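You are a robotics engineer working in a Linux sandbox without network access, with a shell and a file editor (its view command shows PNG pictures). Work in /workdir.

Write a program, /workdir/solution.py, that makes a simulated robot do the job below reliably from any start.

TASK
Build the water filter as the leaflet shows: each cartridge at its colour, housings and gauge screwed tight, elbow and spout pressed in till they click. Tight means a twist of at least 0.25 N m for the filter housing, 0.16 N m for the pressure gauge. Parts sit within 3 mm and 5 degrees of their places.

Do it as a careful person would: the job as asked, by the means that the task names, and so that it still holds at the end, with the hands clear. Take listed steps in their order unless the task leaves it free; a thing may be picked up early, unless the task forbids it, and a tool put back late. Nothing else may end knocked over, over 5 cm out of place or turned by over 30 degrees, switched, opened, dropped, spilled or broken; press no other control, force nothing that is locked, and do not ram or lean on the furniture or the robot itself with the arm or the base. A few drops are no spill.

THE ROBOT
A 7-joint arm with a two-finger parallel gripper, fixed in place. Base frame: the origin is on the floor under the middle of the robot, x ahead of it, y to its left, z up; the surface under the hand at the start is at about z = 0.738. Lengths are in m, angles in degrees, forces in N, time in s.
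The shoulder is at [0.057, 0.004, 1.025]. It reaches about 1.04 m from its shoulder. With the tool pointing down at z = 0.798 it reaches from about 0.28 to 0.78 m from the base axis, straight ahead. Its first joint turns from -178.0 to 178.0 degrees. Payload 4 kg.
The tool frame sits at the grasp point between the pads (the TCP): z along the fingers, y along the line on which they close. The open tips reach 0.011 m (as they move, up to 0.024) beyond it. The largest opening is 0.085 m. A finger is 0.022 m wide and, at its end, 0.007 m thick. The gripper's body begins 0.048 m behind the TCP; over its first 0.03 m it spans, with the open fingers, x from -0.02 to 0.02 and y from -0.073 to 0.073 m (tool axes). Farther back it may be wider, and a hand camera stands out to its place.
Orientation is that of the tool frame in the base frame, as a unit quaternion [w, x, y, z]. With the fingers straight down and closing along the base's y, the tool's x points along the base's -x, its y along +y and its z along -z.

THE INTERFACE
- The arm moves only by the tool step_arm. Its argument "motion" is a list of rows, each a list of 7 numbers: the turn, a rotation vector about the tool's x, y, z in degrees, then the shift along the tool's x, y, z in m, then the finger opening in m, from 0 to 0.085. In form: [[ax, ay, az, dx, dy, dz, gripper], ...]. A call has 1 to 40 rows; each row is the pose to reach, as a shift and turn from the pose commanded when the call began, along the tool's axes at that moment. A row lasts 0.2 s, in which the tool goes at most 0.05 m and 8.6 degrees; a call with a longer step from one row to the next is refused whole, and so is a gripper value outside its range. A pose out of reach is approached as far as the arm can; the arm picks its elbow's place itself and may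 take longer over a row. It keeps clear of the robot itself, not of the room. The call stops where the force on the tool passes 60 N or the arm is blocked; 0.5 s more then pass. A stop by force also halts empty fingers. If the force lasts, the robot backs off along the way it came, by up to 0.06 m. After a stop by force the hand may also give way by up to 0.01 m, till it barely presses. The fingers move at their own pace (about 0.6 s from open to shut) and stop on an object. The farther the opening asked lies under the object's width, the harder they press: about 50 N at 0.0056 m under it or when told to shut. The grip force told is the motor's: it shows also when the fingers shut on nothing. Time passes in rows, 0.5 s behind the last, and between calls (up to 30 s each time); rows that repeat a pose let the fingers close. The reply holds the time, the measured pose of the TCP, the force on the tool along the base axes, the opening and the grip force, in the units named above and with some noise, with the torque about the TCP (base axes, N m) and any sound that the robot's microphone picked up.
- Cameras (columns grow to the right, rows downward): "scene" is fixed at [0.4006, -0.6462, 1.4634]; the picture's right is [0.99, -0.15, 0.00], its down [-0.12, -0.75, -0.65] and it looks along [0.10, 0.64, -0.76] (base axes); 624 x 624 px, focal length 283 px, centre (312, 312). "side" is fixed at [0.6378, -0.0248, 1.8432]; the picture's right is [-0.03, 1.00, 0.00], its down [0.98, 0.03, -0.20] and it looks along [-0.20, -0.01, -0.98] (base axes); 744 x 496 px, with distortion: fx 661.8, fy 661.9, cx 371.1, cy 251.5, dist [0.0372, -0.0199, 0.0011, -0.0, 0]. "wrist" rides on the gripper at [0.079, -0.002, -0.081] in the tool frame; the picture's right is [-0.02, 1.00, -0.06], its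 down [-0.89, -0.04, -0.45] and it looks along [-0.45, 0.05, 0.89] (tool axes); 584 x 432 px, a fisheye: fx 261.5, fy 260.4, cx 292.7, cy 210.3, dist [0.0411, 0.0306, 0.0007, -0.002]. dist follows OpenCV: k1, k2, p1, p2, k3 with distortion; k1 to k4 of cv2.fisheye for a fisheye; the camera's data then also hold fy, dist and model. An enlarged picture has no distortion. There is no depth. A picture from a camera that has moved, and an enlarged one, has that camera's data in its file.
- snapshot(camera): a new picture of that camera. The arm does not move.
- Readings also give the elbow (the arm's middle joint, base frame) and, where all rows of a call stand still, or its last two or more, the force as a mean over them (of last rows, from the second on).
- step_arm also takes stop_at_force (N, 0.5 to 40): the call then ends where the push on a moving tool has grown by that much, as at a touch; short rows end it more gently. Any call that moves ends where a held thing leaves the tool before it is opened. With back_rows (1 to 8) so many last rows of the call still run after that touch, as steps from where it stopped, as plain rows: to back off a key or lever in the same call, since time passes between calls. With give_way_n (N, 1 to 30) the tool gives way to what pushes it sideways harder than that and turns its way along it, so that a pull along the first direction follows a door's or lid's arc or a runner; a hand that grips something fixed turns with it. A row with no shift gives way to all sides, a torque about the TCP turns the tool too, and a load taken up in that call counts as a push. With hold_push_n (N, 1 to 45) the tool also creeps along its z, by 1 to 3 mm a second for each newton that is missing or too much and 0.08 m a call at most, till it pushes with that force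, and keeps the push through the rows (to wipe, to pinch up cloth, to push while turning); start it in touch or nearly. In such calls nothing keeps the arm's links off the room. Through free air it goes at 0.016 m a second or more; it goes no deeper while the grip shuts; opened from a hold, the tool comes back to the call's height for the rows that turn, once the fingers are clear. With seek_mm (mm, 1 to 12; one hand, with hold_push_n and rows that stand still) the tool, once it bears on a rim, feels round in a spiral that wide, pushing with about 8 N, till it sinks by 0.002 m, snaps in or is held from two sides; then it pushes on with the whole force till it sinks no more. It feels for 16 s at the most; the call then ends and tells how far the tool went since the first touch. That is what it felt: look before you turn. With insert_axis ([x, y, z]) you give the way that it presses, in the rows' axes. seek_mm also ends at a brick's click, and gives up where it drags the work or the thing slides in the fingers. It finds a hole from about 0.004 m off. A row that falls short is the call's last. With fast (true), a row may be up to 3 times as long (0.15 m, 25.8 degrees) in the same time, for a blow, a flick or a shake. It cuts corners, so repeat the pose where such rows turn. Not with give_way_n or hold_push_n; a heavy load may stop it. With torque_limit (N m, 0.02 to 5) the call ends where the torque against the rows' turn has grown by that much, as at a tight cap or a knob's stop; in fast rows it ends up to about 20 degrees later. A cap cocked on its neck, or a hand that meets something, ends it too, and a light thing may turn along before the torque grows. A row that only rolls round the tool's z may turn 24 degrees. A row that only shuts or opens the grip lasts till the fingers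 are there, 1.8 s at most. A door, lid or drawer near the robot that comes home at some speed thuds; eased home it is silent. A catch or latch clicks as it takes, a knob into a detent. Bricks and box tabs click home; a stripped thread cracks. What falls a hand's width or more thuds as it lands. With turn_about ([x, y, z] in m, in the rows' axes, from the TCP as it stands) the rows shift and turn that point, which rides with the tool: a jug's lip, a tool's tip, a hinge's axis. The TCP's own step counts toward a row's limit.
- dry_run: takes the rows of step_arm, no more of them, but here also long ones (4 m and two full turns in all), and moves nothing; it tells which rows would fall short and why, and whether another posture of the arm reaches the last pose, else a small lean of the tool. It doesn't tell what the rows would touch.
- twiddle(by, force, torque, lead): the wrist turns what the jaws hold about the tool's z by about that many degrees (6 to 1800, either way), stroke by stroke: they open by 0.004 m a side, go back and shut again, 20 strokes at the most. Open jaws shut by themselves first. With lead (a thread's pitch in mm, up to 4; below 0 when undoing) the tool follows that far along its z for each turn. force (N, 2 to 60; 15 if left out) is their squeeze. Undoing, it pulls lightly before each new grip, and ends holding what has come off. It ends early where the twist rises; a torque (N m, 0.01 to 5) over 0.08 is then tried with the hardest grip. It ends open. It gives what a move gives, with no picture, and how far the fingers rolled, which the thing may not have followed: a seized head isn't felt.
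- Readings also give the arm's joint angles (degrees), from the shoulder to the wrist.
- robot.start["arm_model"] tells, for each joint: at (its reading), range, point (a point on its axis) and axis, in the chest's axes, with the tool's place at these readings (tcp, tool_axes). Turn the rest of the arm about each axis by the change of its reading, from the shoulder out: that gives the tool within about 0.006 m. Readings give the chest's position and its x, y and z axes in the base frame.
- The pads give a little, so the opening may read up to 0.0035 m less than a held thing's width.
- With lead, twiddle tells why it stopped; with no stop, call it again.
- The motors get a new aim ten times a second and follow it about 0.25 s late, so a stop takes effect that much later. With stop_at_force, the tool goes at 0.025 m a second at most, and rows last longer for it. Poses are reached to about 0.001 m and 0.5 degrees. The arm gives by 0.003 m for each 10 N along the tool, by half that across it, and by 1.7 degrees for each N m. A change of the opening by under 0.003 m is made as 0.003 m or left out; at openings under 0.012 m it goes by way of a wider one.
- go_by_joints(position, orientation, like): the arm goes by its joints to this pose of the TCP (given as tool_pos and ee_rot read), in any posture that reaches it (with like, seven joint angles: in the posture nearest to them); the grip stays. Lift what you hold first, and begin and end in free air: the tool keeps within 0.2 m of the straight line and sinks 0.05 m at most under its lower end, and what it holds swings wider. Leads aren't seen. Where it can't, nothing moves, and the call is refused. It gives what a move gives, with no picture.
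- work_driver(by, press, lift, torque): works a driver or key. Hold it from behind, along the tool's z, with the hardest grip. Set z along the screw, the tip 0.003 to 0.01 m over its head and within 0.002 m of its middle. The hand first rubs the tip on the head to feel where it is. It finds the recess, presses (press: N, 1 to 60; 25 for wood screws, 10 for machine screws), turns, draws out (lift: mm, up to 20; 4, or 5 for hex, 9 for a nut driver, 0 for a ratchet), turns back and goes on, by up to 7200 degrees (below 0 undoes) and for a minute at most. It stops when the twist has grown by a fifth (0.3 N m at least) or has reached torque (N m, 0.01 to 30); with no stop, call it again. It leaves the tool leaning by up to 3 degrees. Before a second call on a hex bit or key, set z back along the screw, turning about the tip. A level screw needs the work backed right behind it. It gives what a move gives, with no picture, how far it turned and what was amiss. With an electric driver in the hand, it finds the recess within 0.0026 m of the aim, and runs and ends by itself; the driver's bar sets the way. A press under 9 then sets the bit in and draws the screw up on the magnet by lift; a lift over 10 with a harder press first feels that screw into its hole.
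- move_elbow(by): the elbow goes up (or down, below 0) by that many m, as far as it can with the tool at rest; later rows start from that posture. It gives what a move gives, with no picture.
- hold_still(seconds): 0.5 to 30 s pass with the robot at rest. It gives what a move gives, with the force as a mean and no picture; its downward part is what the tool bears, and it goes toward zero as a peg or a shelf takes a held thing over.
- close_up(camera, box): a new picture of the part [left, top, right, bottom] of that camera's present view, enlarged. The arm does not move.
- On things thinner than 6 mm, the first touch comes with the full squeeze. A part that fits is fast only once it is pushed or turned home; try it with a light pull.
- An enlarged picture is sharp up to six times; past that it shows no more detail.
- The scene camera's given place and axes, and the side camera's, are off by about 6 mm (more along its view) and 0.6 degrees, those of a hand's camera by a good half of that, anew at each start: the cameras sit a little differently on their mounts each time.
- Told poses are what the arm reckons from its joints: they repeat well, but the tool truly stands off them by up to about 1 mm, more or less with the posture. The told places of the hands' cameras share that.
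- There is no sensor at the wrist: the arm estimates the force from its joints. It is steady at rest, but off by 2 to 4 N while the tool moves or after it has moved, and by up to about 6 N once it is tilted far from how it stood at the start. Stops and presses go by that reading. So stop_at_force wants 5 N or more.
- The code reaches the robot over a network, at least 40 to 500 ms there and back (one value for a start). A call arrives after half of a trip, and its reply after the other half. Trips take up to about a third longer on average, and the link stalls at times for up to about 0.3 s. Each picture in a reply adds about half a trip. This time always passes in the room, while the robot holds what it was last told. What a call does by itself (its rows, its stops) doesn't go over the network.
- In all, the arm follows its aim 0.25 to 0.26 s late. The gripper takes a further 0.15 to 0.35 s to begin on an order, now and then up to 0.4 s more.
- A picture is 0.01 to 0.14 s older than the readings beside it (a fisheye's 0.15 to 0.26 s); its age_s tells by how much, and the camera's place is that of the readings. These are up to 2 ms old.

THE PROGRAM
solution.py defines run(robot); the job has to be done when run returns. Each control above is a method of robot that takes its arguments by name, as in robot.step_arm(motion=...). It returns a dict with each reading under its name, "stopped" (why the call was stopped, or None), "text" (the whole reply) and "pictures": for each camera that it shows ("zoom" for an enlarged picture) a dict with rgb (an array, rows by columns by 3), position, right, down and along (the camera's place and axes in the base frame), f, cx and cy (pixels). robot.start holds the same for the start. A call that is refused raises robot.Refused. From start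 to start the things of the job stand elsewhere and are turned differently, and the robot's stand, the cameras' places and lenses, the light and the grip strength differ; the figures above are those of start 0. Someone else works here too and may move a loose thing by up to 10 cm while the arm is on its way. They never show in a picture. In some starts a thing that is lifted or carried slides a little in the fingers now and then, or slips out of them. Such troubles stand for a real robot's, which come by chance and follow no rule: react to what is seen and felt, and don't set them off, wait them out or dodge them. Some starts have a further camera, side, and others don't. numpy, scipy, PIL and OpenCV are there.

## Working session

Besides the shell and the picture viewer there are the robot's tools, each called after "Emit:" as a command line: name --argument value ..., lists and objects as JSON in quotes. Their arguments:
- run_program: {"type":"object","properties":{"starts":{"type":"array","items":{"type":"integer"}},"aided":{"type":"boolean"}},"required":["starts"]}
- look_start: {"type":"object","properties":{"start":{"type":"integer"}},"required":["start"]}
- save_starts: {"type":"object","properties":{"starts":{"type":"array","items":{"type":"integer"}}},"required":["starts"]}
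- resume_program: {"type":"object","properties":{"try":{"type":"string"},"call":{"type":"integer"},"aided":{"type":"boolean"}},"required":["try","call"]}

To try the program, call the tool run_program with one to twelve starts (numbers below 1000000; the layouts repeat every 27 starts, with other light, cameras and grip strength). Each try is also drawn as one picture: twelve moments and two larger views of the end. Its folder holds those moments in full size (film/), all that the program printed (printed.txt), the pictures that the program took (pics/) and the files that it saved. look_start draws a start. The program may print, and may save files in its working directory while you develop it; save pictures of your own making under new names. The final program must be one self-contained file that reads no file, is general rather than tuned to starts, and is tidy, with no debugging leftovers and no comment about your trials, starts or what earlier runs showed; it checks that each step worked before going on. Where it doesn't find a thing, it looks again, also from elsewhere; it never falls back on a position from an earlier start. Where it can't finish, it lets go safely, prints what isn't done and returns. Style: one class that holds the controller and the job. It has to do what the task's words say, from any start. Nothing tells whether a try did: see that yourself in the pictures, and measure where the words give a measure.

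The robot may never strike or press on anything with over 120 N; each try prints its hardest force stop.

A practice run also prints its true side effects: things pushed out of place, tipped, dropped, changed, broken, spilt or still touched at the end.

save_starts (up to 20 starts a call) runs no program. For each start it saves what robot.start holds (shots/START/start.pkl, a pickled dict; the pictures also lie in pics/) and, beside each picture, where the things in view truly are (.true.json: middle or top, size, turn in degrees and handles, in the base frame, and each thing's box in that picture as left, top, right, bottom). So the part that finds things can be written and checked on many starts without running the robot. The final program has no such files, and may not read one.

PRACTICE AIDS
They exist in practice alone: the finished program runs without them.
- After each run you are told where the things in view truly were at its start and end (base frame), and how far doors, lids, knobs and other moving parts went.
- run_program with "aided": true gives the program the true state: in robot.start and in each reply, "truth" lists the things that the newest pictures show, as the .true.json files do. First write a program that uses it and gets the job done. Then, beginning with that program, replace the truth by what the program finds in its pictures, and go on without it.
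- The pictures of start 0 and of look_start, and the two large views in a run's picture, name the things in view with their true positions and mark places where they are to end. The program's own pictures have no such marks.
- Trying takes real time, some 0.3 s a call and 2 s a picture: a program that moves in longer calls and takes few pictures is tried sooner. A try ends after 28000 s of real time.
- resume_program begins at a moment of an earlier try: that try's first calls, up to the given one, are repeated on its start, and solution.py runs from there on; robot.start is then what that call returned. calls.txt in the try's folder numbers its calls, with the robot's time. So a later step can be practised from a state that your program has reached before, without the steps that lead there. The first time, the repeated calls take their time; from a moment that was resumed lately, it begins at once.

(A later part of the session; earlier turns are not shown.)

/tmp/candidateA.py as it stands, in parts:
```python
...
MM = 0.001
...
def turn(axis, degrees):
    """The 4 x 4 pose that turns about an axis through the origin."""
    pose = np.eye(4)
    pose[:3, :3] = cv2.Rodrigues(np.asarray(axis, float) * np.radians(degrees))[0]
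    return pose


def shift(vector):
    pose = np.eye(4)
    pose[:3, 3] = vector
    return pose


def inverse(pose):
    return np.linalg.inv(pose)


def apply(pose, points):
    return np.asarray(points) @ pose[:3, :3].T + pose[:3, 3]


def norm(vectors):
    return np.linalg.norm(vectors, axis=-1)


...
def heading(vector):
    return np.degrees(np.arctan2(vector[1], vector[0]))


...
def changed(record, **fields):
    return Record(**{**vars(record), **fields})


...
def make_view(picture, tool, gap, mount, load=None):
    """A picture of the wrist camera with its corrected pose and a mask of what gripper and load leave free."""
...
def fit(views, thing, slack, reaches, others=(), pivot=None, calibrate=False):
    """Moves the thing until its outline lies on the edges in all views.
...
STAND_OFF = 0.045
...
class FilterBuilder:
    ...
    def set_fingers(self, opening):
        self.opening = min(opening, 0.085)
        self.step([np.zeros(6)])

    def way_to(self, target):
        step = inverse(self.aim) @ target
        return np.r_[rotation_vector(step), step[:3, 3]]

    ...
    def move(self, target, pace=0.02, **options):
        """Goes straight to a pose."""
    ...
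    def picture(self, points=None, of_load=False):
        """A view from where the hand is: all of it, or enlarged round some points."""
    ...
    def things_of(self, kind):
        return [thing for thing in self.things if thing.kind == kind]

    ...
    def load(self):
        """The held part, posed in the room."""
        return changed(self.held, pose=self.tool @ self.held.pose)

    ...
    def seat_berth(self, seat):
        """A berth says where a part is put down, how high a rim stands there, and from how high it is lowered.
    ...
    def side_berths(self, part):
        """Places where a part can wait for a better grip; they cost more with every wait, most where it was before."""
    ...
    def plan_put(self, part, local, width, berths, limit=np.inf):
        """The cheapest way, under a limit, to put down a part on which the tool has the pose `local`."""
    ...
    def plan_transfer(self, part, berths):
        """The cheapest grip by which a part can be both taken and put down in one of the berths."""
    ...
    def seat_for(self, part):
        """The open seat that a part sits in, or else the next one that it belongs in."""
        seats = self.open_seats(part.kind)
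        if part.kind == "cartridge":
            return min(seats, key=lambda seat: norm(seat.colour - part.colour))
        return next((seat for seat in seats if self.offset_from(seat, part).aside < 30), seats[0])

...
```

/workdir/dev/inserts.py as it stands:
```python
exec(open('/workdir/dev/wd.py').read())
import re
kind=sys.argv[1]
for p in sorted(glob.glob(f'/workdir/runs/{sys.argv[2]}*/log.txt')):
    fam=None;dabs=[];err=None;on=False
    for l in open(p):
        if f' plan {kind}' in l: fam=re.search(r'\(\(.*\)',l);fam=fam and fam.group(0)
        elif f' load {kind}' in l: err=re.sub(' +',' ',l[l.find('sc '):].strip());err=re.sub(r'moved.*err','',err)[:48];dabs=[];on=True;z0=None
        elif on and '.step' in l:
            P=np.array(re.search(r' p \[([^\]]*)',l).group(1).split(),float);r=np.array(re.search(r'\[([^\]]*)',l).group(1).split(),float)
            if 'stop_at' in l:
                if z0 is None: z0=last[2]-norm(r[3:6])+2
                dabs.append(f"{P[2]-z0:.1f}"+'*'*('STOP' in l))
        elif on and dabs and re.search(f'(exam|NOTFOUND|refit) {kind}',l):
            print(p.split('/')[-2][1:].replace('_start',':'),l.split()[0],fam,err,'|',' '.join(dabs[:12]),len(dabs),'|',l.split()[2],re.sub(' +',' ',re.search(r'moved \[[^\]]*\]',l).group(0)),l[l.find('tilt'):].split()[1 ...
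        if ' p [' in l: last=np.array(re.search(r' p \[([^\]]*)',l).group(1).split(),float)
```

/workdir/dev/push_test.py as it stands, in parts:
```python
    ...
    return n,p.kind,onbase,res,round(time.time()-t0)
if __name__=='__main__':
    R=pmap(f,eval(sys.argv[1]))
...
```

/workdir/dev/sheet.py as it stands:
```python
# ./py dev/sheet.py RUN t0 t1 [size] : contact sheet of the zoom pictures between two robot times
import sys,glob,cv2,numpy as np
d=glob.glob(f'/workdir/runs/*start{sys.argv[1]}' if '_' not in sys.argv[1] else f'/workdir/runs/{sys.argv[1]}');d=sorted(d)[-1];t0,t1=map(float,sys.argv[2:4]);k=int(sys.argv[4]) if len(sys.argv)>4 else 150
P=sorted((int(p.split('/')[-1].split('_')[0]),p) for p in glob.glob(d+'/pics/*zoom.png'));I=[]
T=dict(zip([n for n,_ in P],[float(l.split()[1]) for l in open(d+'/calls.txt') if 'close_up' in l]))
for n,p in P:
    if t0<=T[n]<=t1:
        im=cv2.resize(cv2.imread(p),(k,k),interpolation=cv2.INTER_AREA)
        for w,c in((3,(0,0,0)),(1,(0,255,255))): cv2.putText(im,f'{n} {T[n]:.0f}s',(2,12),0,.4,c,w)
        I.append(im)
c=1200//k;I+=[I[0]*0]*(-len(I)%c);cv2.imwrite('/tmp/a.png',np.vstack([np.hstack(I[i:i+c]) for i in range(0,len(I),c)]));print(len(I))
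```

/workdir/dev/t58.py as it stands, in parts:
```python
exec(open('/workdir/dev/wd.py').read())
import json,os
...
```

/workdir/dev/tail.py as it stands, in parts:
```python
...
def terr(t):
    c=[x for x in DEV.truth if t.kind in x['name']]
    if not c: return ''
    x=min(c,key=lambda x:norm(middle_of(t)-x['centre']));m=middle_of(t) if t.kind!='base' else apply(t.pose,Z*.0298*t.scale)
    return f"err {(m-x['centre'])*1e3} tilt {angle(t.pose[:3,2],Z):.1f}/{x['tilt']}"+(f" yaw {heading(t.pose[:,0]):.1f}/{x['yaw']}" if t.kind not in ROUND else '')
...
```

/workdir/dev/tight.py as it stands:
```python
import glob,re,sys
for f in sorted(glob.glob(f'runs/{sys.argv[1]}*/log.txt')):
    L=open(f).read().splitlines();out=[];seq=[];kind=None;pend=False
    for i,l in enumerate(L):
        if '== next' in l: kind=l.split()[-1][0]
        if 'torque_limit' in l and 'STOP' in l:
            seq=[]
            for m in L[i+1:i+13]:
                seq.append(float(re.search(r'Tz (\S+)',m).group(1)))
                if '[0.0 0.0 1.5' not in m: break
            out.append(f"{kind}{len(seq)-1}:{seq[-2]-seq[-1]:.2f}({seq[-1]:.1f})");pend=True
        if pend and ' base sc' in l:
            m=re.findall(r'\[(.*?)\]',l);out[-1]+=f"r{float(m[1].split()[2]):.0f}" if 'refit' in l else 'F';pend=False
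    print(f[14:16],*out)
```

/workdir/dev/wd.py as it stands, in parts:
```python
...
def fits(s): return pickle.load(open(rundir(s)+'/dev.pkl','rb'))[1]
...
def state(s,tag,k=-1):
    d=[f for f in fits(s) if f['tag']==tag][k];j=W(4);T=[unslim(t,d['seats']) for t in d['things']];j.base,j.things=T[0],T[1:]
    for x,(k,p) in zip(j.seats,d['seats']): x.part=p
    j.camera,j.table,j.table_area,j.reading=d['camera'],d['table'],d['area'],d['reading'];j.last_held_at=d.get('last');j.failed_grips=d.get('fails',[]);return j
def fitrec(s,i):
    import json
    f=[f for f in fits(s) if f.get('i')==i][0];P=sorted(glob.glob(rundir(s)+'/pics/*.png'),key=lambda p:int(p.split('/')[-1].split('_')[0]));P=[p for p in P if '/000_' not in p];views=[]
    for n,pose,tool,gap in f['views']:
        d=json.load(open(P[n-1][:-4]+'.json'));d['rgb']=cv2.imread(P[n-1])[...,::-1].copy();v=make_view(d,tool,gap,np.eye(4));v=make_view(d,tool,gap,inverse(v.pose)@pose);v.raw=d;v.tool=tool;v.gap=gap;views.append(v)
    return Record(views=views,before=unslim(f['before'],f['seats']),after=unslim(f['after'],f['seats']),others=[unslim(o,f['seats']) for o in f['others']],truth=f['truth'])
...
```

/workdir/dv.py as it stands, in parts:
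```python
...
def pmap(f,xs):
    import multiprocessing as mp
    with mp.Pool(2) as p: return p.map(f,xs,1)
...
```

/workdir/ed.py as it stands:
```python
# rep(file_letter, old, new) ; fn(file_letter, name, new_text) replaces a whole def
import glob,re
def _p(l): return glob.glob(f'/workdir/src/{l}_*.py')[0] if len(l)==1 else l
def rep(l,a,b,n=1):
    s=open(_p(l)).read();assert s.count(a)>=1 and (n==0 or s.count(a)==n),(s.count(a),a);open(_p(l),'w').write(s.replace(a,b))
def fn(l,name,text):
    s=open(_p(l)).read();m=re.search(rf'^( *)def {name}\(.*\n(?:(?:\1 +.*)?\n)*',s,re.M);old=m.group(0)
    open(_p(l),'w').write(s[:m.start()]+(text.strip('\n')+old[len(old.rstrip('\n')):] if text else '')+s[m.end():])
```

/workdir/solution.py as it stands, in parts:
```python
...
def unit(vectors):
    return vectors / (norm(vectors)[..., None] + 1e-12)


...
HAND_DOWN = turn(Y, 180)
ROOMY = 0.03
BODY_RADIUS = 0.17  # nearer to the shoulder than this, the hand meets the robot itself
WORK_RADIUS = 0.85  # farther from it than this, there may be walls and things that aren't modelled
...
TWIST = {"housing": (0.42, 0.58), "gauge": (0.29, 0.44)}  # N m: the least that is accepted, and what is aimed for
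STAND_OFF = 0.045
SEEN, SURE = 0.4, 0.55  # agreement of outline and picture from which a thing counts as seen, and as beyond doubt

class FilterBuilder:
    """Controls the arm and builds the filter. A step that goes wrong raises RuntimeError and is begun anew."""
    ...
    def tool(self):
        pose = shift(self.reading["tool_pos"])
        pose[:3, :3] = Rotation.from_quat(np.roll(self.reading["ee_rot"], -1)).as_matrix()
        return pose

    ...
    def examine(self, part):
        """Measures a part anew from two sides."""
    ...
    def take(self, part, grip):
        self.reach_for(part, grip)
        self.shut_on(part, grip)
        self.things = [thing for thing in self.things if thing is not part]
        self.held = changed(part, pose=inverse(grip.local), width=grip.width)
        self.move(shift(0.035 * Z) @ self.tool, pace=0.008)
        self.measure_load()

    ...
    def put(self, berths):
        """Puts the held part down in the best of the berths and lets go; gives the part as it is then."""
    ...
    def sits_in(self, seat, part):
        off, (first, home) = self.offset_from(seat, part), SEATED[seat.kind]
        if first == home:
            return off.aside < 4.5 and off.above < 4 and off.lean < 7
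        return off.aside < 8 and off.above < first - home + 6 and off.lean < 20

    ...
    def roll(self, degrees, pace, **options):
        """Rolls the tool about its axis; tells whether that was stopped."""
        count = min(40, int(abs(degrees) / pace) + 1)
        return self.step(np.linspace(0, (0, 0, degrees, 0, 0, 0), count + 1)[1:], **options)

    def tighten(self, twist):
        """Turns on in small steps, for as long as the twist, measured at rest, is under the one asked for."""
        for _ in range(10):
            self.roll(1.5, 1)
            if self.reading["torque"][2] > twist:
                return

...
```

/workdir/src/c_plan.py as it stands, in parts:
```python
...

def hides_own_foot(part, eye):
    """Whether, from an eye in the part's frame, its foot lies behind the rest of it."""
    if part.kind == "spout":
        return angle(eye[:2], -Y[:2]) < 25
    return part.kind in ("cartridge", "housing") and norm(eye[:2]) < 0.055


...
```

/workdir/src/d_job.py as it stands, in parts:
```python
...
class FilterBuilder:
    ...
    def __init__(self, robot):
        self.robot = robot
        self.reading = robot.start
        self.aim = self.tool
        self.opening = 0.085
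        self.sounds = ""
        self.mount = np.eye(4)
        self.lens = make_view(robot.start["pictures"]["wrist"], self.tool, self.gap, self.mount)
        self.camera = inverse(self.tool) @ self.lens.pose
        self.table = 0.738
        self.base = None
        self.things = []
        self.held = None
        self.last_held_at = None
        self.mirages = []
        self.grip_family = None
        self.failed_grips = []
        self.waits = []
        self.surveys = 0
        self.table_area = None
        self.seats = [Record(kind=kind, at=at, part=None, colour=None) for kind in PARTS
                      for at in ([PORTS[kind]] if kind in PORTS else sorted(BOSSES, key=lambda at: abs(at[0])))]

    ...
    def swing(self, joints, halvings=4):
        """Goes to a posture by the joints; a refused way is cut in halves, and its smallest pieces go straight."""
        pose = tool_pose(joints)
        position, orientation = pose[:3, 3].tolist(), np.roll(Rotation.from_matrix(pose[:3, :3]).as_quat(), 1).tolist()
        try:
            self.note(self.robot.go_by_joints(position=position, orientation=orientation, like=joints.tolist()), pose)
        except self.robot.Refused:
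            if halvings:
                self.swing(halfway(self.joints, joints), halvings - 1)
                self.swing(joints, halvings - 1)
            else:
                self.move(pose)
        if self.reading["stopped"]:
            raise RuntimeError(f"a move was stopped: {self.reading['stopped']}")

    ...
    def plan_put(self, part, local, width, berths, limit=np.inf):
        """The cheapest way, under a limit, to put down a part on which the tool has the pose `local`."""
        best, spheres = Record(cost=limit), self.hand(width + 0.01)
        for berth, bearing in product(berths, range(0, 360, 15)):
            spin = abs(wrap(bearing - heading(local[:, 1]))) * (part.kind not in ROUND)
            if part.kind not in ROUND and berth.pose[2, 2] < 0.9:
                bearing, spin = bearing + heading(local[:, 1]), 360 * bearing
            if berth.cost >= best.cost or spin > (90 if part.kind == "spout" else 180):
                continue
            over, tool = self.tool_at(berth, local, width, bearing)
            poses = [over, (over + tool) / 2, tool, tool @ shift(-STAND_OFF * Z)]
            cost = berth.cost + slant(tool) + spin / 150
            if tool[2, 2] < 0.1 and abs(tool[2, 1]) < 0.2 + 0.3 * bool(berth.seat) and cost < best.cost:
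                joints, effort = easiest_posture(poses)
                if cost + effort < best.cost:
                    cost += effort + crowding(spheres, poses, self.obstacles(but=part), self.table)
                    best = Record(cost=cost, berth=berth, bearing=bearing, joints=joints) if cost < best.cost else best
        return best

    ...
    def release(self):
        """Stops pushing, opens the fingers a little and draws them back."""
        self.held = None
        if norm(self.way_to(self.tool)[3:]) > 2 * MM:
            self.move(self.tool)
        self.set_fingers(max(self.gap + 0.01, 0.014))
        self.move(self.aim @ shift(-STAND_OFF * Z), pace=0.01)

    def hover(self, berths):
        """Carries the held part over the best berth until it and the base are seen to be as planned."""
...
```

View /tmp/a.png

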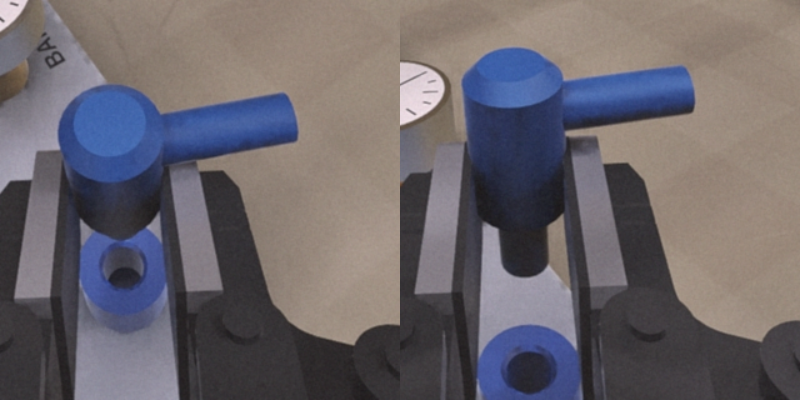

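```bash
cd /workdir && ./py dev/inserts.py elbow '02[5-8]' | sed 's/sc //; s/tilt //' | cut -c1-150; ./py dev/sheet.py 1017 255 640 120
```

```text
25:55 2035.7 ((5, 180), 45) 0.83  [-0.3 -0.6 0.0] 0.9/2 yaw 19.0/18. | -1.2 1 | exam moved [-1.0 4.5 -4.2] 0.3/0
25:59 1766.2 ((13, 180), 120) 0.77  [-0.1 0.5 0.4] 91.0/92 yaw 124.0/1 | 1.2 1 | exam moved [-0.2 -0.7 0.8] 90.3/90
25:59 1902.1 ((6, 180), 60) 0.52  [-2.2 -0.8 0.4] 1.8/2 yaw -58.7/-6 | 6.8* 6.9* 7.1* 6.6* 5.0* 6.1* 7.0* 6.9* 7.0* 6.7* 6.9* 5.2* 14 | exam moved [ 5
25:62 2005.3 ((8, 0), 90) 0.91  [-0.6 0.0 -0.3] 0.5/1 yaw 53.6/53. | -1.0 1 | exam moved [-4.1 11.2 -4.4] 0.1/0
25:64 2090.9 ((5, 180), 45) 0.84  [ 0.5 -0.2 -0.4] 0.1/0 yaw 167.1/1 | 1.7 1 | exam moved [-1.4 7.9 -3.4] 0.2/0
25:65 1661.1 ((7, 0), 75) 0.49  [ -2.8 1.7 -14.4] 119.5/90 yaw -17 | 15.6* 1 | exam moved [-0.7 0.1 0.6] 89.9/90
25:65 1709.8 ((8, 0), 90) 0.90  [-0.1 -0.2 -0.4] 89.6/91 yaw -73.8 | 0.1 1 | exam moved [ 0.3 -0.0 0.5] 89.8/90
25:65 1774.3 ((5, 180), 45) 0.79  [ 0.3 -0.8 0.2] 0.4/0 yaw 22.4/21. | 1.3 1 | exam moved [ 5.2 -6.5 -2.5] 0.2/0
25:68 1534.7 ((5, 180), 45) 0.76  [-0.1 0.0 1.3] 1.4/1 yaw -141.9/-1 | -2.2 1 | exam moved [-5.0 4.2 -3.6] 0.3/0
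26:31 1951.3 ((6, 0), 60) 0.80  [-0.6 0.3 -0.8] 5.4/4 yaw 49.1/50. | 6.3* 6.2* 8.5* 6.8* 8.5* -1.4 6 | exam moved [ 4.0 -2.6 -3.1] 0.3/0
26:36 1321.6 ((5, 0), 45) 0.74  [ 0.2 -0.6 -0.1] 1.9/3 yaw 12.1/12 | -1.2* 1 | exam moved [ 1.1 -2.7 -3.4] 0.5/0
26:39 1196.7 ((6, 180), 60) 0.75  [0.1 0.0 0.0] 0.2/0 yaw 17.0/17.0 | -0.6 1 | exam moved [ 3.4 -6.2 -4.4] 0.4/0
26:45 1907.2 ((5, 180), 45) 0.84  [ 0.1 -0.1 -0.1] 0.9/0 yaw -134.3/ | -2.2 1 | exam moved [-8.1 3.8 -3.5] 0.2/0
26:46 1107.5 ((6, 0), 60) 0.72  [-0.2 0.3 1.1] 1.0/1 yaw 34.3/35.0 | 0.1 1 | exam moved [ 4.1 -4.0 -3.7] 0.8/0
26:48 1286.4 ((6, 180), 60) 0.80  [-2.6 0.9 0.1] 0.8/1 yaw 171.8/172 | 2.5* 1 | NOTFOUND moved [0.0 0.0 0.0] 0.6/90
26:48 1579.0 ((6, 180), 60) 0.81  [-2.4 1.3 -0.3] 0.3/0 yaw 172.1/17 | 3.6* 1 | exam moved [5.2 6.4 1.3] 1.9/16
26:49 1622.9 ((6, 180), 60) 0.86  [-0.4 -0.7 -0.2] 3.6/5 yaw 43.8/47 | -1.3 1 | exam moved [ 1.6 -0.5 -2.6] 0.2/0
26:50 1539.8 ((8, 0), 90) 0.84  [ 0.3 -0.3 -0.2] 0.3/0 yaw 55.6/55 | 0.4 1 | exam moved [-5.0 12.9 -3.1] 0.2/0
27:28 1256.8 ((25, 0), 90) 0.91  [-0.4 -1.0 -0.8] 90.1/90 yaw -97.9 | -0.5 1 | exam moved [0.0 0.2 0.1] 89.4/90
27:28 1316.3 ((5, 180), 45) 0.74  [-0.6 0.0 -0.2] 0.3/2 yaw 171.4/17 | -2.0 1 | exam moved [-0.7 7.5 -3.9] 0.4/0
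27:29 1382.8 ((5, 180), 45) 0.79  [-0.9 0.5 0.1] 0.5/0 yaw -149.9/-1 | -2.4 1 | exam moved [-5.3 5.3 -3.6] 0.4/0
27:35 1361.1 ((6, 180), 60) 0.88  [-0.3 -0.9 -0.6] 0.2/1 yaw 68.4/68 | -0.5 1 | exam moved [ 1.3 0.4 -4.1] 0.4/0
27:37 1393.1 ((7, 0), 75) 0.90  [ 0.5 -0.4 0.8] 0.3/1 yaw 152.9/15 | -0.0 1 | exam moved [-2.1 -2.2 -3.7] 0.3/0
27:48 1323.8 ((6, 180), 60) 0.80  [-1.7 1.8 -0.1] 0.8/1 yaw 173.8/17 | 3.2* 3.3* 3.4* 2.2* 3.5* 3.3* 3.3* 3.3* 3.3* 3.4* 3.4* 0.9* 12 | exam moved [ 0
27:51 1338.5 ((5, 180), 45) 0.76  [-0.3 -0.3 0.3] 0.3/2 yaw -98.0/-9 | -1.4 1 | exam moved [ 5.4 -2.3 -3.7] 0.3/0
27:52 1348.8 ((6, 180), 60) 0.72  [-3.2 1.0 1.3] 3.3/4 yaw 35.6/38.0 | 6.2* 6.8* 7.5* 5.2* 5.0* 5.5* 7.4* 7.2* 7.3* 7.0* 7.3* 7.3* 13 | exam moved [ 4
27:53 1170.3 ((6, 0), 60) 0.79  [-0.7 0.3 1.1] 0.7/1 yaw -5.2/-5.0 | 2.7* 4.2* 5.4* -0.3 4 | exam moved [ 3.7 7.8 -3.8] 0.4/0
28:54 1737.4 ((6, 0), 60) 0.77  [ 0.3 -0.3 1.4] 0.4/1 yaw -177.0/- | -0.4 1 | exam moved [-2.8 7.4 -4.5] 0.5/0
28:60 1714.2 ((8, 180), 90) 0.84  [-0.2 -0.1 0.9] 90.3/88 yaw -92.8/ | 0.4 1 | exam moved [-0.6 0.2 0.3] 89.7/90
28:60 1761.0 ((8, 180), 90) 0.86  [-0.5 -0.2 -0.2] 90.3/89 yaw -92.9 | -0.2 1 | exam moved [-0.6 0.3 0.1] 89.5/90
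28:60 1806.5 ((8, 180), 90) 0.85  [-1.3 0.4 -0.0] 90.7/89 yaw -92.8/ | 0.9 1 | exam moved [-0.0 0.1 0.4] 89.9/90
28:60 1852.3 ((8, 180), 90) 0.86  [-0.4 0.0 0.3] 90.3/89 yaw -92.6/- | -0.6 1 | exam moved [-0.4 0.1 0.3] 90.3/90
28:60 1899.3 ((8, 180), 90) 0.85  [-0.5 -0.2 0.6] 90.2/88 yaw -92.7/ | 1.0* 1 | exam moved [-0.8 0.2 0.4] 90.2/90
28:60 1946.8 ((8, 180), 90) 0.86  [-0.1 0.2 0.4] 90.3/89 yaw -93.0/- | 1.0* 1 | exam moved [-0.9 -0.9 0.4] 90.0/90
28:60 1996.0 ((8, 180), 90) 0.85  [-0.2 0.2 -0.2] 90.0/89 yaw -92.7/ | -0.2 1 | exam moved [-0.3 0.1 0.4] 89.7/90
28:60 2172.2 ((7, 180), 75) 0.86  [-0.6 0.2 -0.1] 90.4/89 yaw -98.3/ | 1.2 1 | exam moved [ 0.4 -0.0 0.9] 90.1/90
28:60 2269.3 ((5, 180), 45) 0.79  [-0.6 0.0 -0.4] 0.3/2 yaw 20.2/19. | 2.1 4.0* 2.7* 3.2* -2.8 5 | exam moved [ 4.3 -5.8 -4.1] 0.2/0
28:63 2133.5 ((6, 180), 60) 0.75  [-1.4 -3.4 1.3] 0.3/1 yaw -125.6/- | -0.5 1 | exam moved [ 3.6 -0.6 -3.5] 0.8/0
28:66 2179.7 ((8, 0), 90) 0.80  [-0.5 -0.4 0.2] 0.6/0 yaw -149.7/- | 0.5 1 | exam moved [-11.6 6.2 -2.7] 0.4/0
28:67 2102.2 ((25, 0), 90) 0.91  [ 0.2 -0.2 -0.1] 89.9/90 yaw -103. | 0.8 1 | exam moved [-0.3 -0.1 0.1] 90.0/90
28:67 2165.1 ((5, 180), 45) 0.85  [0.2 1.3 0.6] 0.5/0 yaw -145.5/-14 | 1.2* 1 | exam moved [-6.2 4.7 -3.6] 0.3/0
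50
```

View /tmp/a.png

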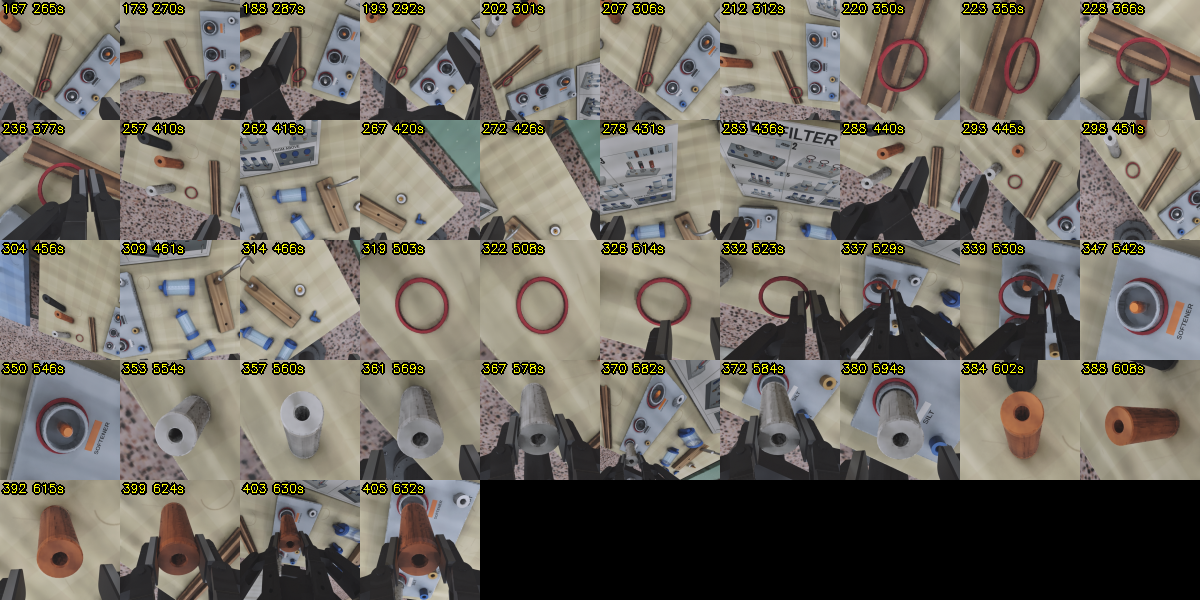

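```bash
cd /workdir && cat > dev/e19.py <<'EOF'
# shows the true place of a stemmed part before and after the fingers open, and after they draw back
_release=Dev.release
def release(s):
    if not(s.held and s.held.kind=='elbow'): return _release(s)
    part=s.load()
    def show(tag):
        v=s.picture(apply(part.pose,part.shape.cloud),True);rec('T-'+tag,[v],part,part,[]);log('   base',terr(s.base))
    show('held');s.held=None
    if norm(s.way_to(s.tool)[3:])>2*MM: s.move(s.tool)
    s.set_fingers(max(s.gap+.01,.014));show('open')
    s.move(s.aim@shift(-STAND_OFF*Z),pace=.01);show('back')
Dev.release=release
EOF
./mk dev 'MAXSET=9;STOP="spout"' && cat dev/e19.py >> solution.py
```

```text
(no output)
```

Emit:
run_program --starts '[1015]' --aided true

```text
start 1015: the program ran to its end; ended at 1230 s after 719 calls; force stops 0; side effects: none; picture: runs/033_start1015/film.png
truly, at the start (base frame, m): filter base middle [0.597, 0.096, 0.76], turned -9.0 degrees; sealing ring middle [0.508, 0.355, 0.75], turned 50.0 degrees; white cartridge middle [0.459, 0.433, 0.78], turned -3.0 degrees; sealing ring middle [0.59, 0.319, 0.75], turned 61.0 degrees; black cartridge middle [0.702, 0.472, 0.78], turned 110.0 degrees; sealing ring middle [0.673, 0.283, 0.75], turned -97.0 degrees; orange cartridge middle [0.533, 0.428, 0.78], turned -102.0 degrees; filter housing middle [0.424, -0.078, 0.759], turned -55.0 degrees; filter housing middle [0.557, -0.067, 0.759], turned 66.0 degrees; filter housing middle [0.704, -0.249, 0.759], turned 43.0 degrees; pressure gauge middle [0.464, -0.336, 0.751], turned -144.0 degrees; inlet elbow middle [0.356, -0.281, 0.739], turned 6.0 degrees; swan-neck spout middle [0.563, -0.302, 0.816], turned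 -15.0 degrees; seal rest middle [0.59, 0.319, 0.74], turned -114.0 degrees
truly, at the end (base frame, m): filter base middle [0.597, 0.095, 0.76], turned -9.0 degrees; sealing ring middle [0.507, 0.142, 0.767], turned 35.0 degrees; white cartridge middle [0.506, 0.143, 0.813], turned -27.0 degrees; sealing ring middle [0.602, 0.127, 0.767], turned 35.0 degrees; black cartridge middle [0.602, 0.129, 0.813], turned 85.0 degrees; sealing ring middle [0.698, 0.114, 0.767], turned -119.0 degrees; orange cartridge middle [0.698, 0.114, 0.813], turned -137.0 degrees; filter housing middle [0.507, 0.143, 0.832], turned 118.0 degrees; filter housing middle [0.602, 0.128, 0.832], turned 132.0 degrees; filter housing middle [0.697, 0.114, 0.832], turned 134.0 degrees; pressure gauge middle [0.543, 0.059, 0.789], turned 59.0 degrees; inlet elbow middle [0.457, 0.072, 0.788], turned -8.0 degrees; swan-neck spout middle [0.562, -0.303, 0.815], turned -15.0 degrees; fitting block middle [0.493, -0.249, 0.744], turned -107.0 degrees; seal rest middle [0.592, 0.317, 0.74], turned -114.0 degrees
The housing is tight at 0.80 N m.
The housing is tight at 0.75 N m.
The housing is tight at 0.65 N m.
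The gauge is tight at 0.75 N m.
The elbow clicked.
stop
```

```bash
cd /workdir && ./lg 1015 | awk '/next elbow/,0' | sed 's/  */ /g' | cut -c1-150 | head -16
cat > dev/t1015.py <<'EOF'
exec(open('/workdir/dev/wd.py').read())
import json
np.set_printoptions(precision=1)
R='033_start1015';F=[f for f in fits(R) if f['tag']=='load'];r=fitrec(R,F[-1]['i']);v=r.views[0];j=state(R,'next',-1)
def told(d): T=shift(d['position']);T[:3,:3]=np.transpose([d['right'],d['down'],d['along']]);return T
mount=inverse(told(v.raw))@v.pose
def pic(n,gap=.05,load=None):
    p=glob.glob(f'runs/032_start1015/pics/{n:03d}_[wz]*.png')[0];d=json.load(open(p[:-4]+'.json'));d['rgb']=cv2.imread(p)[...,::-1].copy()
    v=make_view(d,told(d)@inverse(j.camera),gap,mount,load);v.raw=d;v.tool=told(d)@inverse(j.camera);return v
b=j.base
if __name__=='__main__':
  ims=[]
  for n,gap in ((637,.05),(667,.017),(696,.085),(730,.085),(759,.017),(789,.085),(829,.085),(888,.05),(906,.03),(936,.03)):
    v=pic(n,gap);f0=fit([v],b,(4,4,.7,.1,.1,2),(10,7,5,3,2,1.5,1))
    f=max([fit([v],changed(b,pose=b.pose@shift(d*Y)@turn(Z,a)),(4,4,.7,.1,.1,2),(10,7,5,3,2,1.5,1)) for a in (0,-4,-8,4) for d in (0,.01,-.01)],key=lambda f:f.score)
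    print(n,f'{f0.score:.2f} {f0.points_in_view}',f0.pose[:3,3]*1e3,f'| {f.score:.2f}',f.pose[:3,3]*1e3,round(heading(f.pose[:,0]),1))
    if f.score>.55: b=f
EOF
./py dev/t1015.py
```

```text
1045.4 == next elbow
1054.7 #89 exam elbow sc 0.89 moved [-0.2 -0.8 -0.5] [-0.3 -1.0 -0.7] err [-1.0 0.7 1.0] tilt 89.7/90 yaw 6.7/6.0
1054.7 plan elbow 45 3.8 ((6, 0), 60) 1.8s
1063.8 #91 refit elbow sc 0.84 moved [ 0.4 -0.1 -0.1] [-0.0 -0.2 0.0] err [-0.6 0.6 0.9] tilt 89.7/90 yaw 6.5/6.0
1071.6 #92 load elbow sc 0.85 moved [0.2 0.2 0.5] [ 0.2 -0.4 -0.3] err [ 0.2 -0.3 1.2] tilt 90.1/90 yaw 6.3/6.0
1081.2 REFUSED go_by_joints it found no way there; nothing moved [ 29.3 24.8 -0.0 116.7 -87.1 -30.3 20.6]
1083.2 REFUSED go_by_joints it found no way there; nothing moved [ 29.3 24.8 -0.0 116.7 -87.1 -30.3 20.6]
1093.8 #93 refit base sc 0.69 moved [-1.4 0.8 -0.1] [0.0 0.0 0.3] err [-2.7 0.8 1.9] tilt 0.1/0 yaw -8.5/-9.0
1095.0 #94 load elbow sc 0.75 moved [-0.3 -0.0 -0.2] [-0.2 -0.1 0.0] err [-1.4 0.2 0.5] tilt 0.3/0 yaw 59.2/59.0
1100.4 #95 T-held elbow sc 0.67 moved [0.0 0.0 0.0] [0.0 0.0 0.0] err [-0.8 0.7 0.3] tilt 0.2/0 yaw 59.9/60.0
1100.4 base err [-2.7 0.8 1.9] tilt 0.1/0 yaw -8.5/-9.0
1102.8 #96 T-open elbow sc 0.16 moved [0.0 0.0 0.0] [0.0 0.0 0.0] err [-8.8 1.7 10.3] tilt 0.2/0 yaw 59.9/102.0
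1102.8 base err [-2.7 0.8 1.9] tilt 0.1/0 yaw -8.5/-9.0
1105.5 #97 T-back elbow sc 0.22 moved [0.0 0.0 0.0] [0.0 0.0 0.0] err [-8.8 1.7 10.3] tilt 0.2/0 yaw 59.9/102.0
1105.5 base err [-2.7 0.8 1.9] tilt 0.1/0 yaw -8.5/-9.0
1122.9 #98 exam elbow sc 0.93 moved [ 8.6 -1.9 -4.0] [-0.4 -0.1 42.2] err [-0.2 -0.2 0.9] tilt 0.2/0 yaw 102.1/102.0
637 0.26 318 [592.1  99.7 733.3] | 0.87 [594.1 108.1 733.4] -15.7
667 0.60 99 [592.8 109.1 733.3] | 0.61 [593.1 109.5 733.3] -16.1
696 0.87 234 [593.8 108.2 733.3] | 0.87 [593.8 108.2 733.3] -15.7
730 0.84 226 [593.6 108.1 733.4] | 0.85 [593.6 108.1 733.3] -15.7
759 0.63 94 [592.5 109.4 733. ] | 0.63 [592.5 109.4 733. ] -15.7
789 0.86 217 [594.  108.3 733.1] | 0.86 [594.  108.3 733.2] -15.7
829 0.85 239 [593.2 108.2 733.3] | 0.85 [593.2 108.2 733.3] -15.7
888 0.70 239 [593.9 107.7 733.2] | 0.70 [593.9 107.7 733.2] -15.7
906 0.72 237 [594.  108.  733.1] | 0.73 [594.  108.  733.1] -15.7
936 0.72 237 [593.8 108.  733.1] | 0.73 [593.8 108.  733.2] -15.7
```

```bash
cd /workdir && cat > dev/e20.py <<'EOF'
# resumed just before the elbow is let go
def run(robot):
    s=FilterBuilder.__new__(FilterBuilder);s.robot=robot;s.reading=robot.start;s.aim=s.tool;s.opening=0;s.sounds='';s.held=None
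    def show(tag):
        r=robot.close_up(camera='wrist',box=[190,90,400,300])
        print(tag,[(x['centre'],x['tilt'],x['yaw']) for x in r['truth'] if 'elbow' in x['name']])
    back=-s.tool[:3,2]
    if V!=0: show('held')
    s.set_fingers(s.gap+.01)
    if V==0:
        s.move(s.aim@shift(-STAND_OFF*Z),pace=.01);show('back')
    if V==1:
        show('open')
        for i in range(4): s.move(s.aim@shift(-.009*Z),pace=.01);show('back')
    if V==2:
        s.move(shift(.03*unit(back*(1,1,0)))@s.aim,pace=.01);show('level');s.move(s.aim@shift(-.02*Z),pace=.01);show('back')
EOF
./mk; cat dev/e20.py >> solution.py; echo "V=1" >> solution.py
```

```text
(no output)
```

Emit:
resume_program --try "032_start1015" --call 617 --aided true

```text
start 1015: the program ran to its end; ended at 1073 s after 11 calls; force stops 0; side effects: wf elbow is still touched; picture: runs/034_start1015/film.png
truly, at the start (base frame, m): filter base middle [0.597, 0.096, 0.76], turned -9.0 degrees; sealing ring middle [0.508, 0.355, 0.75], turned 50.0 degrees; white cartridge middle [0.459, 0.433, 0.78], turned -3.0 degrees; sealing ring middle [0.59, 0.319, 0.75], turned 61.0 degrees; black cartridge middle [0.702, 0.472, 0.78], turned 110.0 degrees; sealing ring middle [0.673, 0.283, 0.75], turned -97.0 degrees; orange cartridge middle [0.533, 0.428, 0.78], turned -102.0 degrees; filter housing middle [0.424, -0.078, 0.759], turned -55.0 degrees; filter housing middle [0.557, -0.067, 0.759], turned 66.0 degrees; filter housing middle [0.704, -0.249, 0.759], turned 43.0 degrees; pressure gauge middle [0.464, -0.336, 0.751], turned -144.0 degrees; inlet elbow middle [0.356, -0.281, 0.739], turned 6.0 degrees; swan-neck spout middle [0.563, -0.302, 0.816], turned -15.0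 degrees; seal rest middle [0.59, 0.319, 0.74], turned -114.0 degrees
truly, at the end (base frame, m): filter base middle [0.429, 0.085, 0.76], turned -152.0 degrees; sealing ring middle [0.531, 0.099, 0.767], turned -109.0 degrees; white cartridge middle [0.53, 0.099, 0.813], turned -174.0 degrees; sealing ring middle [0.444, 0.055, 0.767], turned -106.0 degrees; black cartridge middle [0.445, 0.054, 0.813], turned -48.0 degrees; sealing ring middle [0.359, 0.01, 0.767], turned 106.0 degrees; orange cartridge middle [0.359, 0.01, 0.813], turned 85.0 degrees; filter housing middle [0.53, 0.099, 0.832], turned -133.0 degrees; filter housing middle [0.445, 0.055, 0.832], turned -9.0 degrees; filter housing middle [0.359, 0.01, 0.832], turned -13.0 degrees; pressure gauge middle [0.536, 0.154, 0.784], turned -140.0 degrees; inlet elbow middle [0.431, 0.113, 0.817], turned 49.0 degrees; swan-neck spout middle [0.562, -0.303, 0.815], turned -15.0 degrees; seal rest middle [0.592, 0.315, 0.74], turned -114.0 degrees; fitting block middle [0.493, -0.249, 0.744], turned -107.0 degrees
held [([0.457, 0.091, 0.815], 28, 46.0)]
open [([0.453, 0.091, 0.8], 35, 49.0)]
back [([0.448, 0.097, 0.804], 35, 49.0)]
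back [([0.442, 0.103, 0.809], 35, 49.0)]
back [([0.437, 0.108, 0.813], 35, 49.0)]
back [([0.431, 0.113, 0.817], 35, 49.0)]
```

```bash
cd /workdir && cat > /tmp/t.py <<'EOF'
exec(open('/workdir/dev/wd.py').read())
def f(s):
    N=[f for f in fits(s) if f['tag']=='next'];K=[k for k,f in enumerate(N) if len(f['seats'])==12 and sum(p is not None for _,p in f['seats'])==10]
    if not K: return ''
    j=state(s,'next',K[0]);P=j.things_of('elbow')
    if not P: return ''
    p=P[0];B=[j.seat_berth(j.seat_for(p)),*j.side_berths(p)];g=j.plan_transfer(p,B)
    if g.cost==np.inf: return s[-2:]+':inf'
    return f"{s[-2:]}:{g.family[0]}{'S' if j.plan_put(p,g.local,g.width,B).berth.seat else 'x'}{g.cost:.1f}"
print(*pmap(f,[p.split('/')[-2] for p in sorted(glob.glob('/workdir/runs/02[4-8]*/dev.pkl'))]))
EOF
./py /tmp/t.py
cat > /tmp/e.py <<'EOF'
from ed import *
rep('c','''def hides_own_foot''','''def way_out(tool, part):
    """Where the opened hand draws back to; fingers under an elbow's barb go level, lest they lift it out again."""
    back = -tool[:3, 2]
    if part and part.kind == "elbow" and part.pose[2, 2] > 0.9 and back[2] < 0.8:
        back = unit(back * (1, 1, 0))
    return shift(STAND_OFF * back) @ tool


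def hides_own_foot''')
rep('d','poses = [over, (over + tool) / 2, tool, tool @ shift(-STAND_OFF * Z)]','poses = [over, (over + tool) / 2, tool, way_out(tool, changed(part, pose=berth.pose))]')
rep('d','''        self.held = None
        if norm(self.way_to(self.tool)[3:]) > 2 * MM:''','''        part, self.held = self.held and self.load(), None
        if norm(self.way_to(self.tool)[3:]) > 2 * MM:''')
rep('d','''        self.move(self.aim @ shift(-STAND_OFF * Z), pace=0.01)

    def hover''','''        self.move(way_out(self.aim, part), pace=0.01)

    def hover''')
EOF
PYTHONPATH=. python /tmp/e.py; ./py /tmp/t.py
```

```text
27:8S4.9 34:5S3.6 42:5S3.8 43:5S3.5 44:31S8.2 47:7S4.9    59:5S3.3 60:5S5.2   65:5S3.7 68:7S6.3 31:6S4.1 36:6S4.0 39:6S4.1 45:5S3.8 46:6S4.2 48:5S3.5 49:5S4.5 50:17x10.0 28:25x10.4 29:5S4.2 35:6S3.8 37:7S4.0 48:5S3.6 51:5S3.0 52:6S4.2 53:6S4.4 54:8S4.9 60:5S5.4 63:6S4.1 66:6S4.1 multiprocessing.pool.RemoteTraceback: 
"""
Traceback (most recent call last):
  File "/tmp/t.py", line 7, in f
    p=P[0];B=[j.seat_berth(j.seat_for(p)),*j.side_berths(p)];g=j.plan_transfer(p,B)
                                                               ~~~~~~~~~~~~~~~^^^^^
  File "/workdir/src/d_job.py", line 562, in plan_transfer
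    grip.cost += self.plan_put(part, grip.local, grip.width, berths, best.cost).cost
                 ~~~~~~~~~~~~~^^^^^^^^^^^^^^^^^^^^^^^^^^^^^^^^^^^^^^^^^^^^^^^^^
  File "/workdir/src/d_job.py", line 529, in plan_put
    poses = [over, (over + tool) / 2, tool, way_out(tool, changed(part, pose=berth.pose))]
                                            ~~~~~~~^^^^^^^^^^^^^^^^^^^^^^^^^^^^^^^^^^^^^^
  File "/workdir/src/c_plan.py", line 221, in way_out
    return shift(STAND_OFF * back) @ tool
                 ^^^^^^^^^
NameError: name 'STAND_OFF' is not defined
"""

The above exception was the direct cause of the following exception:

Traceback (most recent call last):
  File "/tmp/t.py", line 10, in <module>
    print(*pmap(f,[p.split('/')[-2] for p in sorted(glob.glob('/workdir/runs/02[4-8]*/dev.pkl'))]))
           ~~~~^^^^^^^^^^^^^^^^^^^^^^^^^^^^^^^^^^^^^^^^^^^^^^^^^^^^^^^^^^^^^^^^^^^^^^^^^^^^^^^^^^^
  File "/workdir/dv.py", line 29, in pmap
    with mp.Pool(2) as p: return p.map(f,xs,1)
                                 ~~~~~^^^^^^^^
NameError: name 'STAND_OFF' is not defined
```

```bash
cd /workdir && cat > /tmp/e.py <<'EOF'
from ed import *
rep('d','STAND_OFF = 0.045\n','')
rep('c','ROOMY = 0.03\n','STAND_OFF = 0.045  # how far the hand goes straight toward a grip and away from it\nROOMY = 0.03  # a distance from things that needs no further thought\n')
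rep('d','''        for _ in range(10):
            self.roll(1.5, 1)
''','''        for _ in range(20):
            self.roll(0.8, 0.5)
''')
EOF
PYTHONPATH=. python /tmp/e.py; ./py /tmp/t.py; sed -i "s/\[0.0 0.0 1.5' not in m/[0.0 0.0 1.5' not in m and '[0.0 0.0 0.8' not in m/; s/i+13/i+23/" dev/tight.py
cat > dev/e21.py <<'EOF'
# the elbow is put in and taken out again; the last two times with the old way out
DEV.cycle=0;_next=Dev.mount_next;_way=way_out
def way_out(tool,part): return _way(tool,part if DEV.cycle<=4 else None)
def mount_next(s,kind):
    if kind!='elbow': return _next(s,kind)
    part=s.things_of('elbow')[0];s.examine(part);seat=s.seat_for(part)
    while DEV.cycle<6:
        if s.sits_in(seat,part): B=lambda:[b for b in s.side_berths(part) if b.rim==s.table];s.failed_grips=[]
        else:
            DEV.cycle+=1;B=lambda:[s.seat_berth(seat),*s.side_berths(part)];s.failed_grips=[(5+DEV.cycle%2,r) for r in (0,180)];log('CYCLE',DEV.cycle)
        g=s.plan_transfer(part,B());s.failed_grips=[]
        if g.cost==np.inf: break
        s.take(part,g);part=s.put(B)
    raise SystemError('stop')
Dev.mount_next=mount_next
EOF
./mk dev 'MAXSET=4;STOP="spout";SKIP=(0,1,2,3,4,5,6,7,8)' && cat dev/e21.py >> solution.py
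```

```text
27:8S4.9 34:5S3.9 42:5S3.8 43:5S3.5 44:31S8.2 47:7S4.9    59:5S3.3 60:8x10.1   65:5S3.7 68:7S6.3 31:6S4.1 36:6S4.0 39:6S4.1 45:5S3.8 46:6S4.3 48:5S3.5 49:5S4.5 50:17x10.0 28:25x10.4 29:5S4.2 35:6S3.8 37:7S4.0 48:5S3.6 51:5S3.0 52:6S4.2 53:6S4.4 54:8S4.9 60:8x9.8 63:6S4.1 66:6S4.1 
```

```bash
cd /workdir && cat > /tmp/t2.py <<'EOF'
exec(open('/workdir/dev/wd.py').read())
np.set_printoptions(precision=1)
for s in ('025_start60','028_start60','026_start50','027_start28'):
    N=[f for f in fits(s) if f['tag']=='next'];K=[k for k,f in enumerate(N) if len(f['seats'])==12 and sum(p is not None for _,p in f['seats'])==10]
    j=state(s,'next',K[0]);p=j.things_of('elbow')[0];seat=j.seat_for(p)
    for _ in range(6):
        B=[j.seat_berth(seat),*j.side_berths(p)];g=j.plan_transfer(p,B);b=j.plan_put(p,g.local,g.width,B).berth
        print(s,g.family,round(g.cost,1),'SEAT' if b.seat else 'table' if b.rim==j.table else 'block',b.pose[:3,3]*1e3)
        if b.seat: break
        p.pose=b.pose;j.waits.append(b.pose)
EOF
./py /tmp/t2.py
```

```text
025_start60 (8, 180) 10.1 table [626.  -82.6 751.4]
025_start60 (7, 180) 9.4 table [822.2 -73.8 751.4]
025_start60 (5, 180) 10.4 block [ 525.8 -192.   751.2]
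025_start60 (2, 0) 0.9 SEAT [734.6  46.8 784.9]
028_start60 (8, 180) 9.8 table [626.  -82.6 751.5]
028_start60 (7, 180) 9.4 table [822.2 -73.8 751.5]
028_start60 (5, 180) 10.4 block [ 525.7 -191.9  752.1]
028_start60 (2, 0) 0.9 SEAT [734.3  46.2 782.6]
026_start50 (17, 180) 10.0 table [745.2 112.3 743.1]
026_start50 (8, 0) 6.2 SEAT [476.5 188.8 777.2]
027_start28 (25, 0) 10.4 table [584.8 507.9 748.9]
027_start28 (5, 180) 3.2 SEAT [439.4  -1.1 782.8]
```

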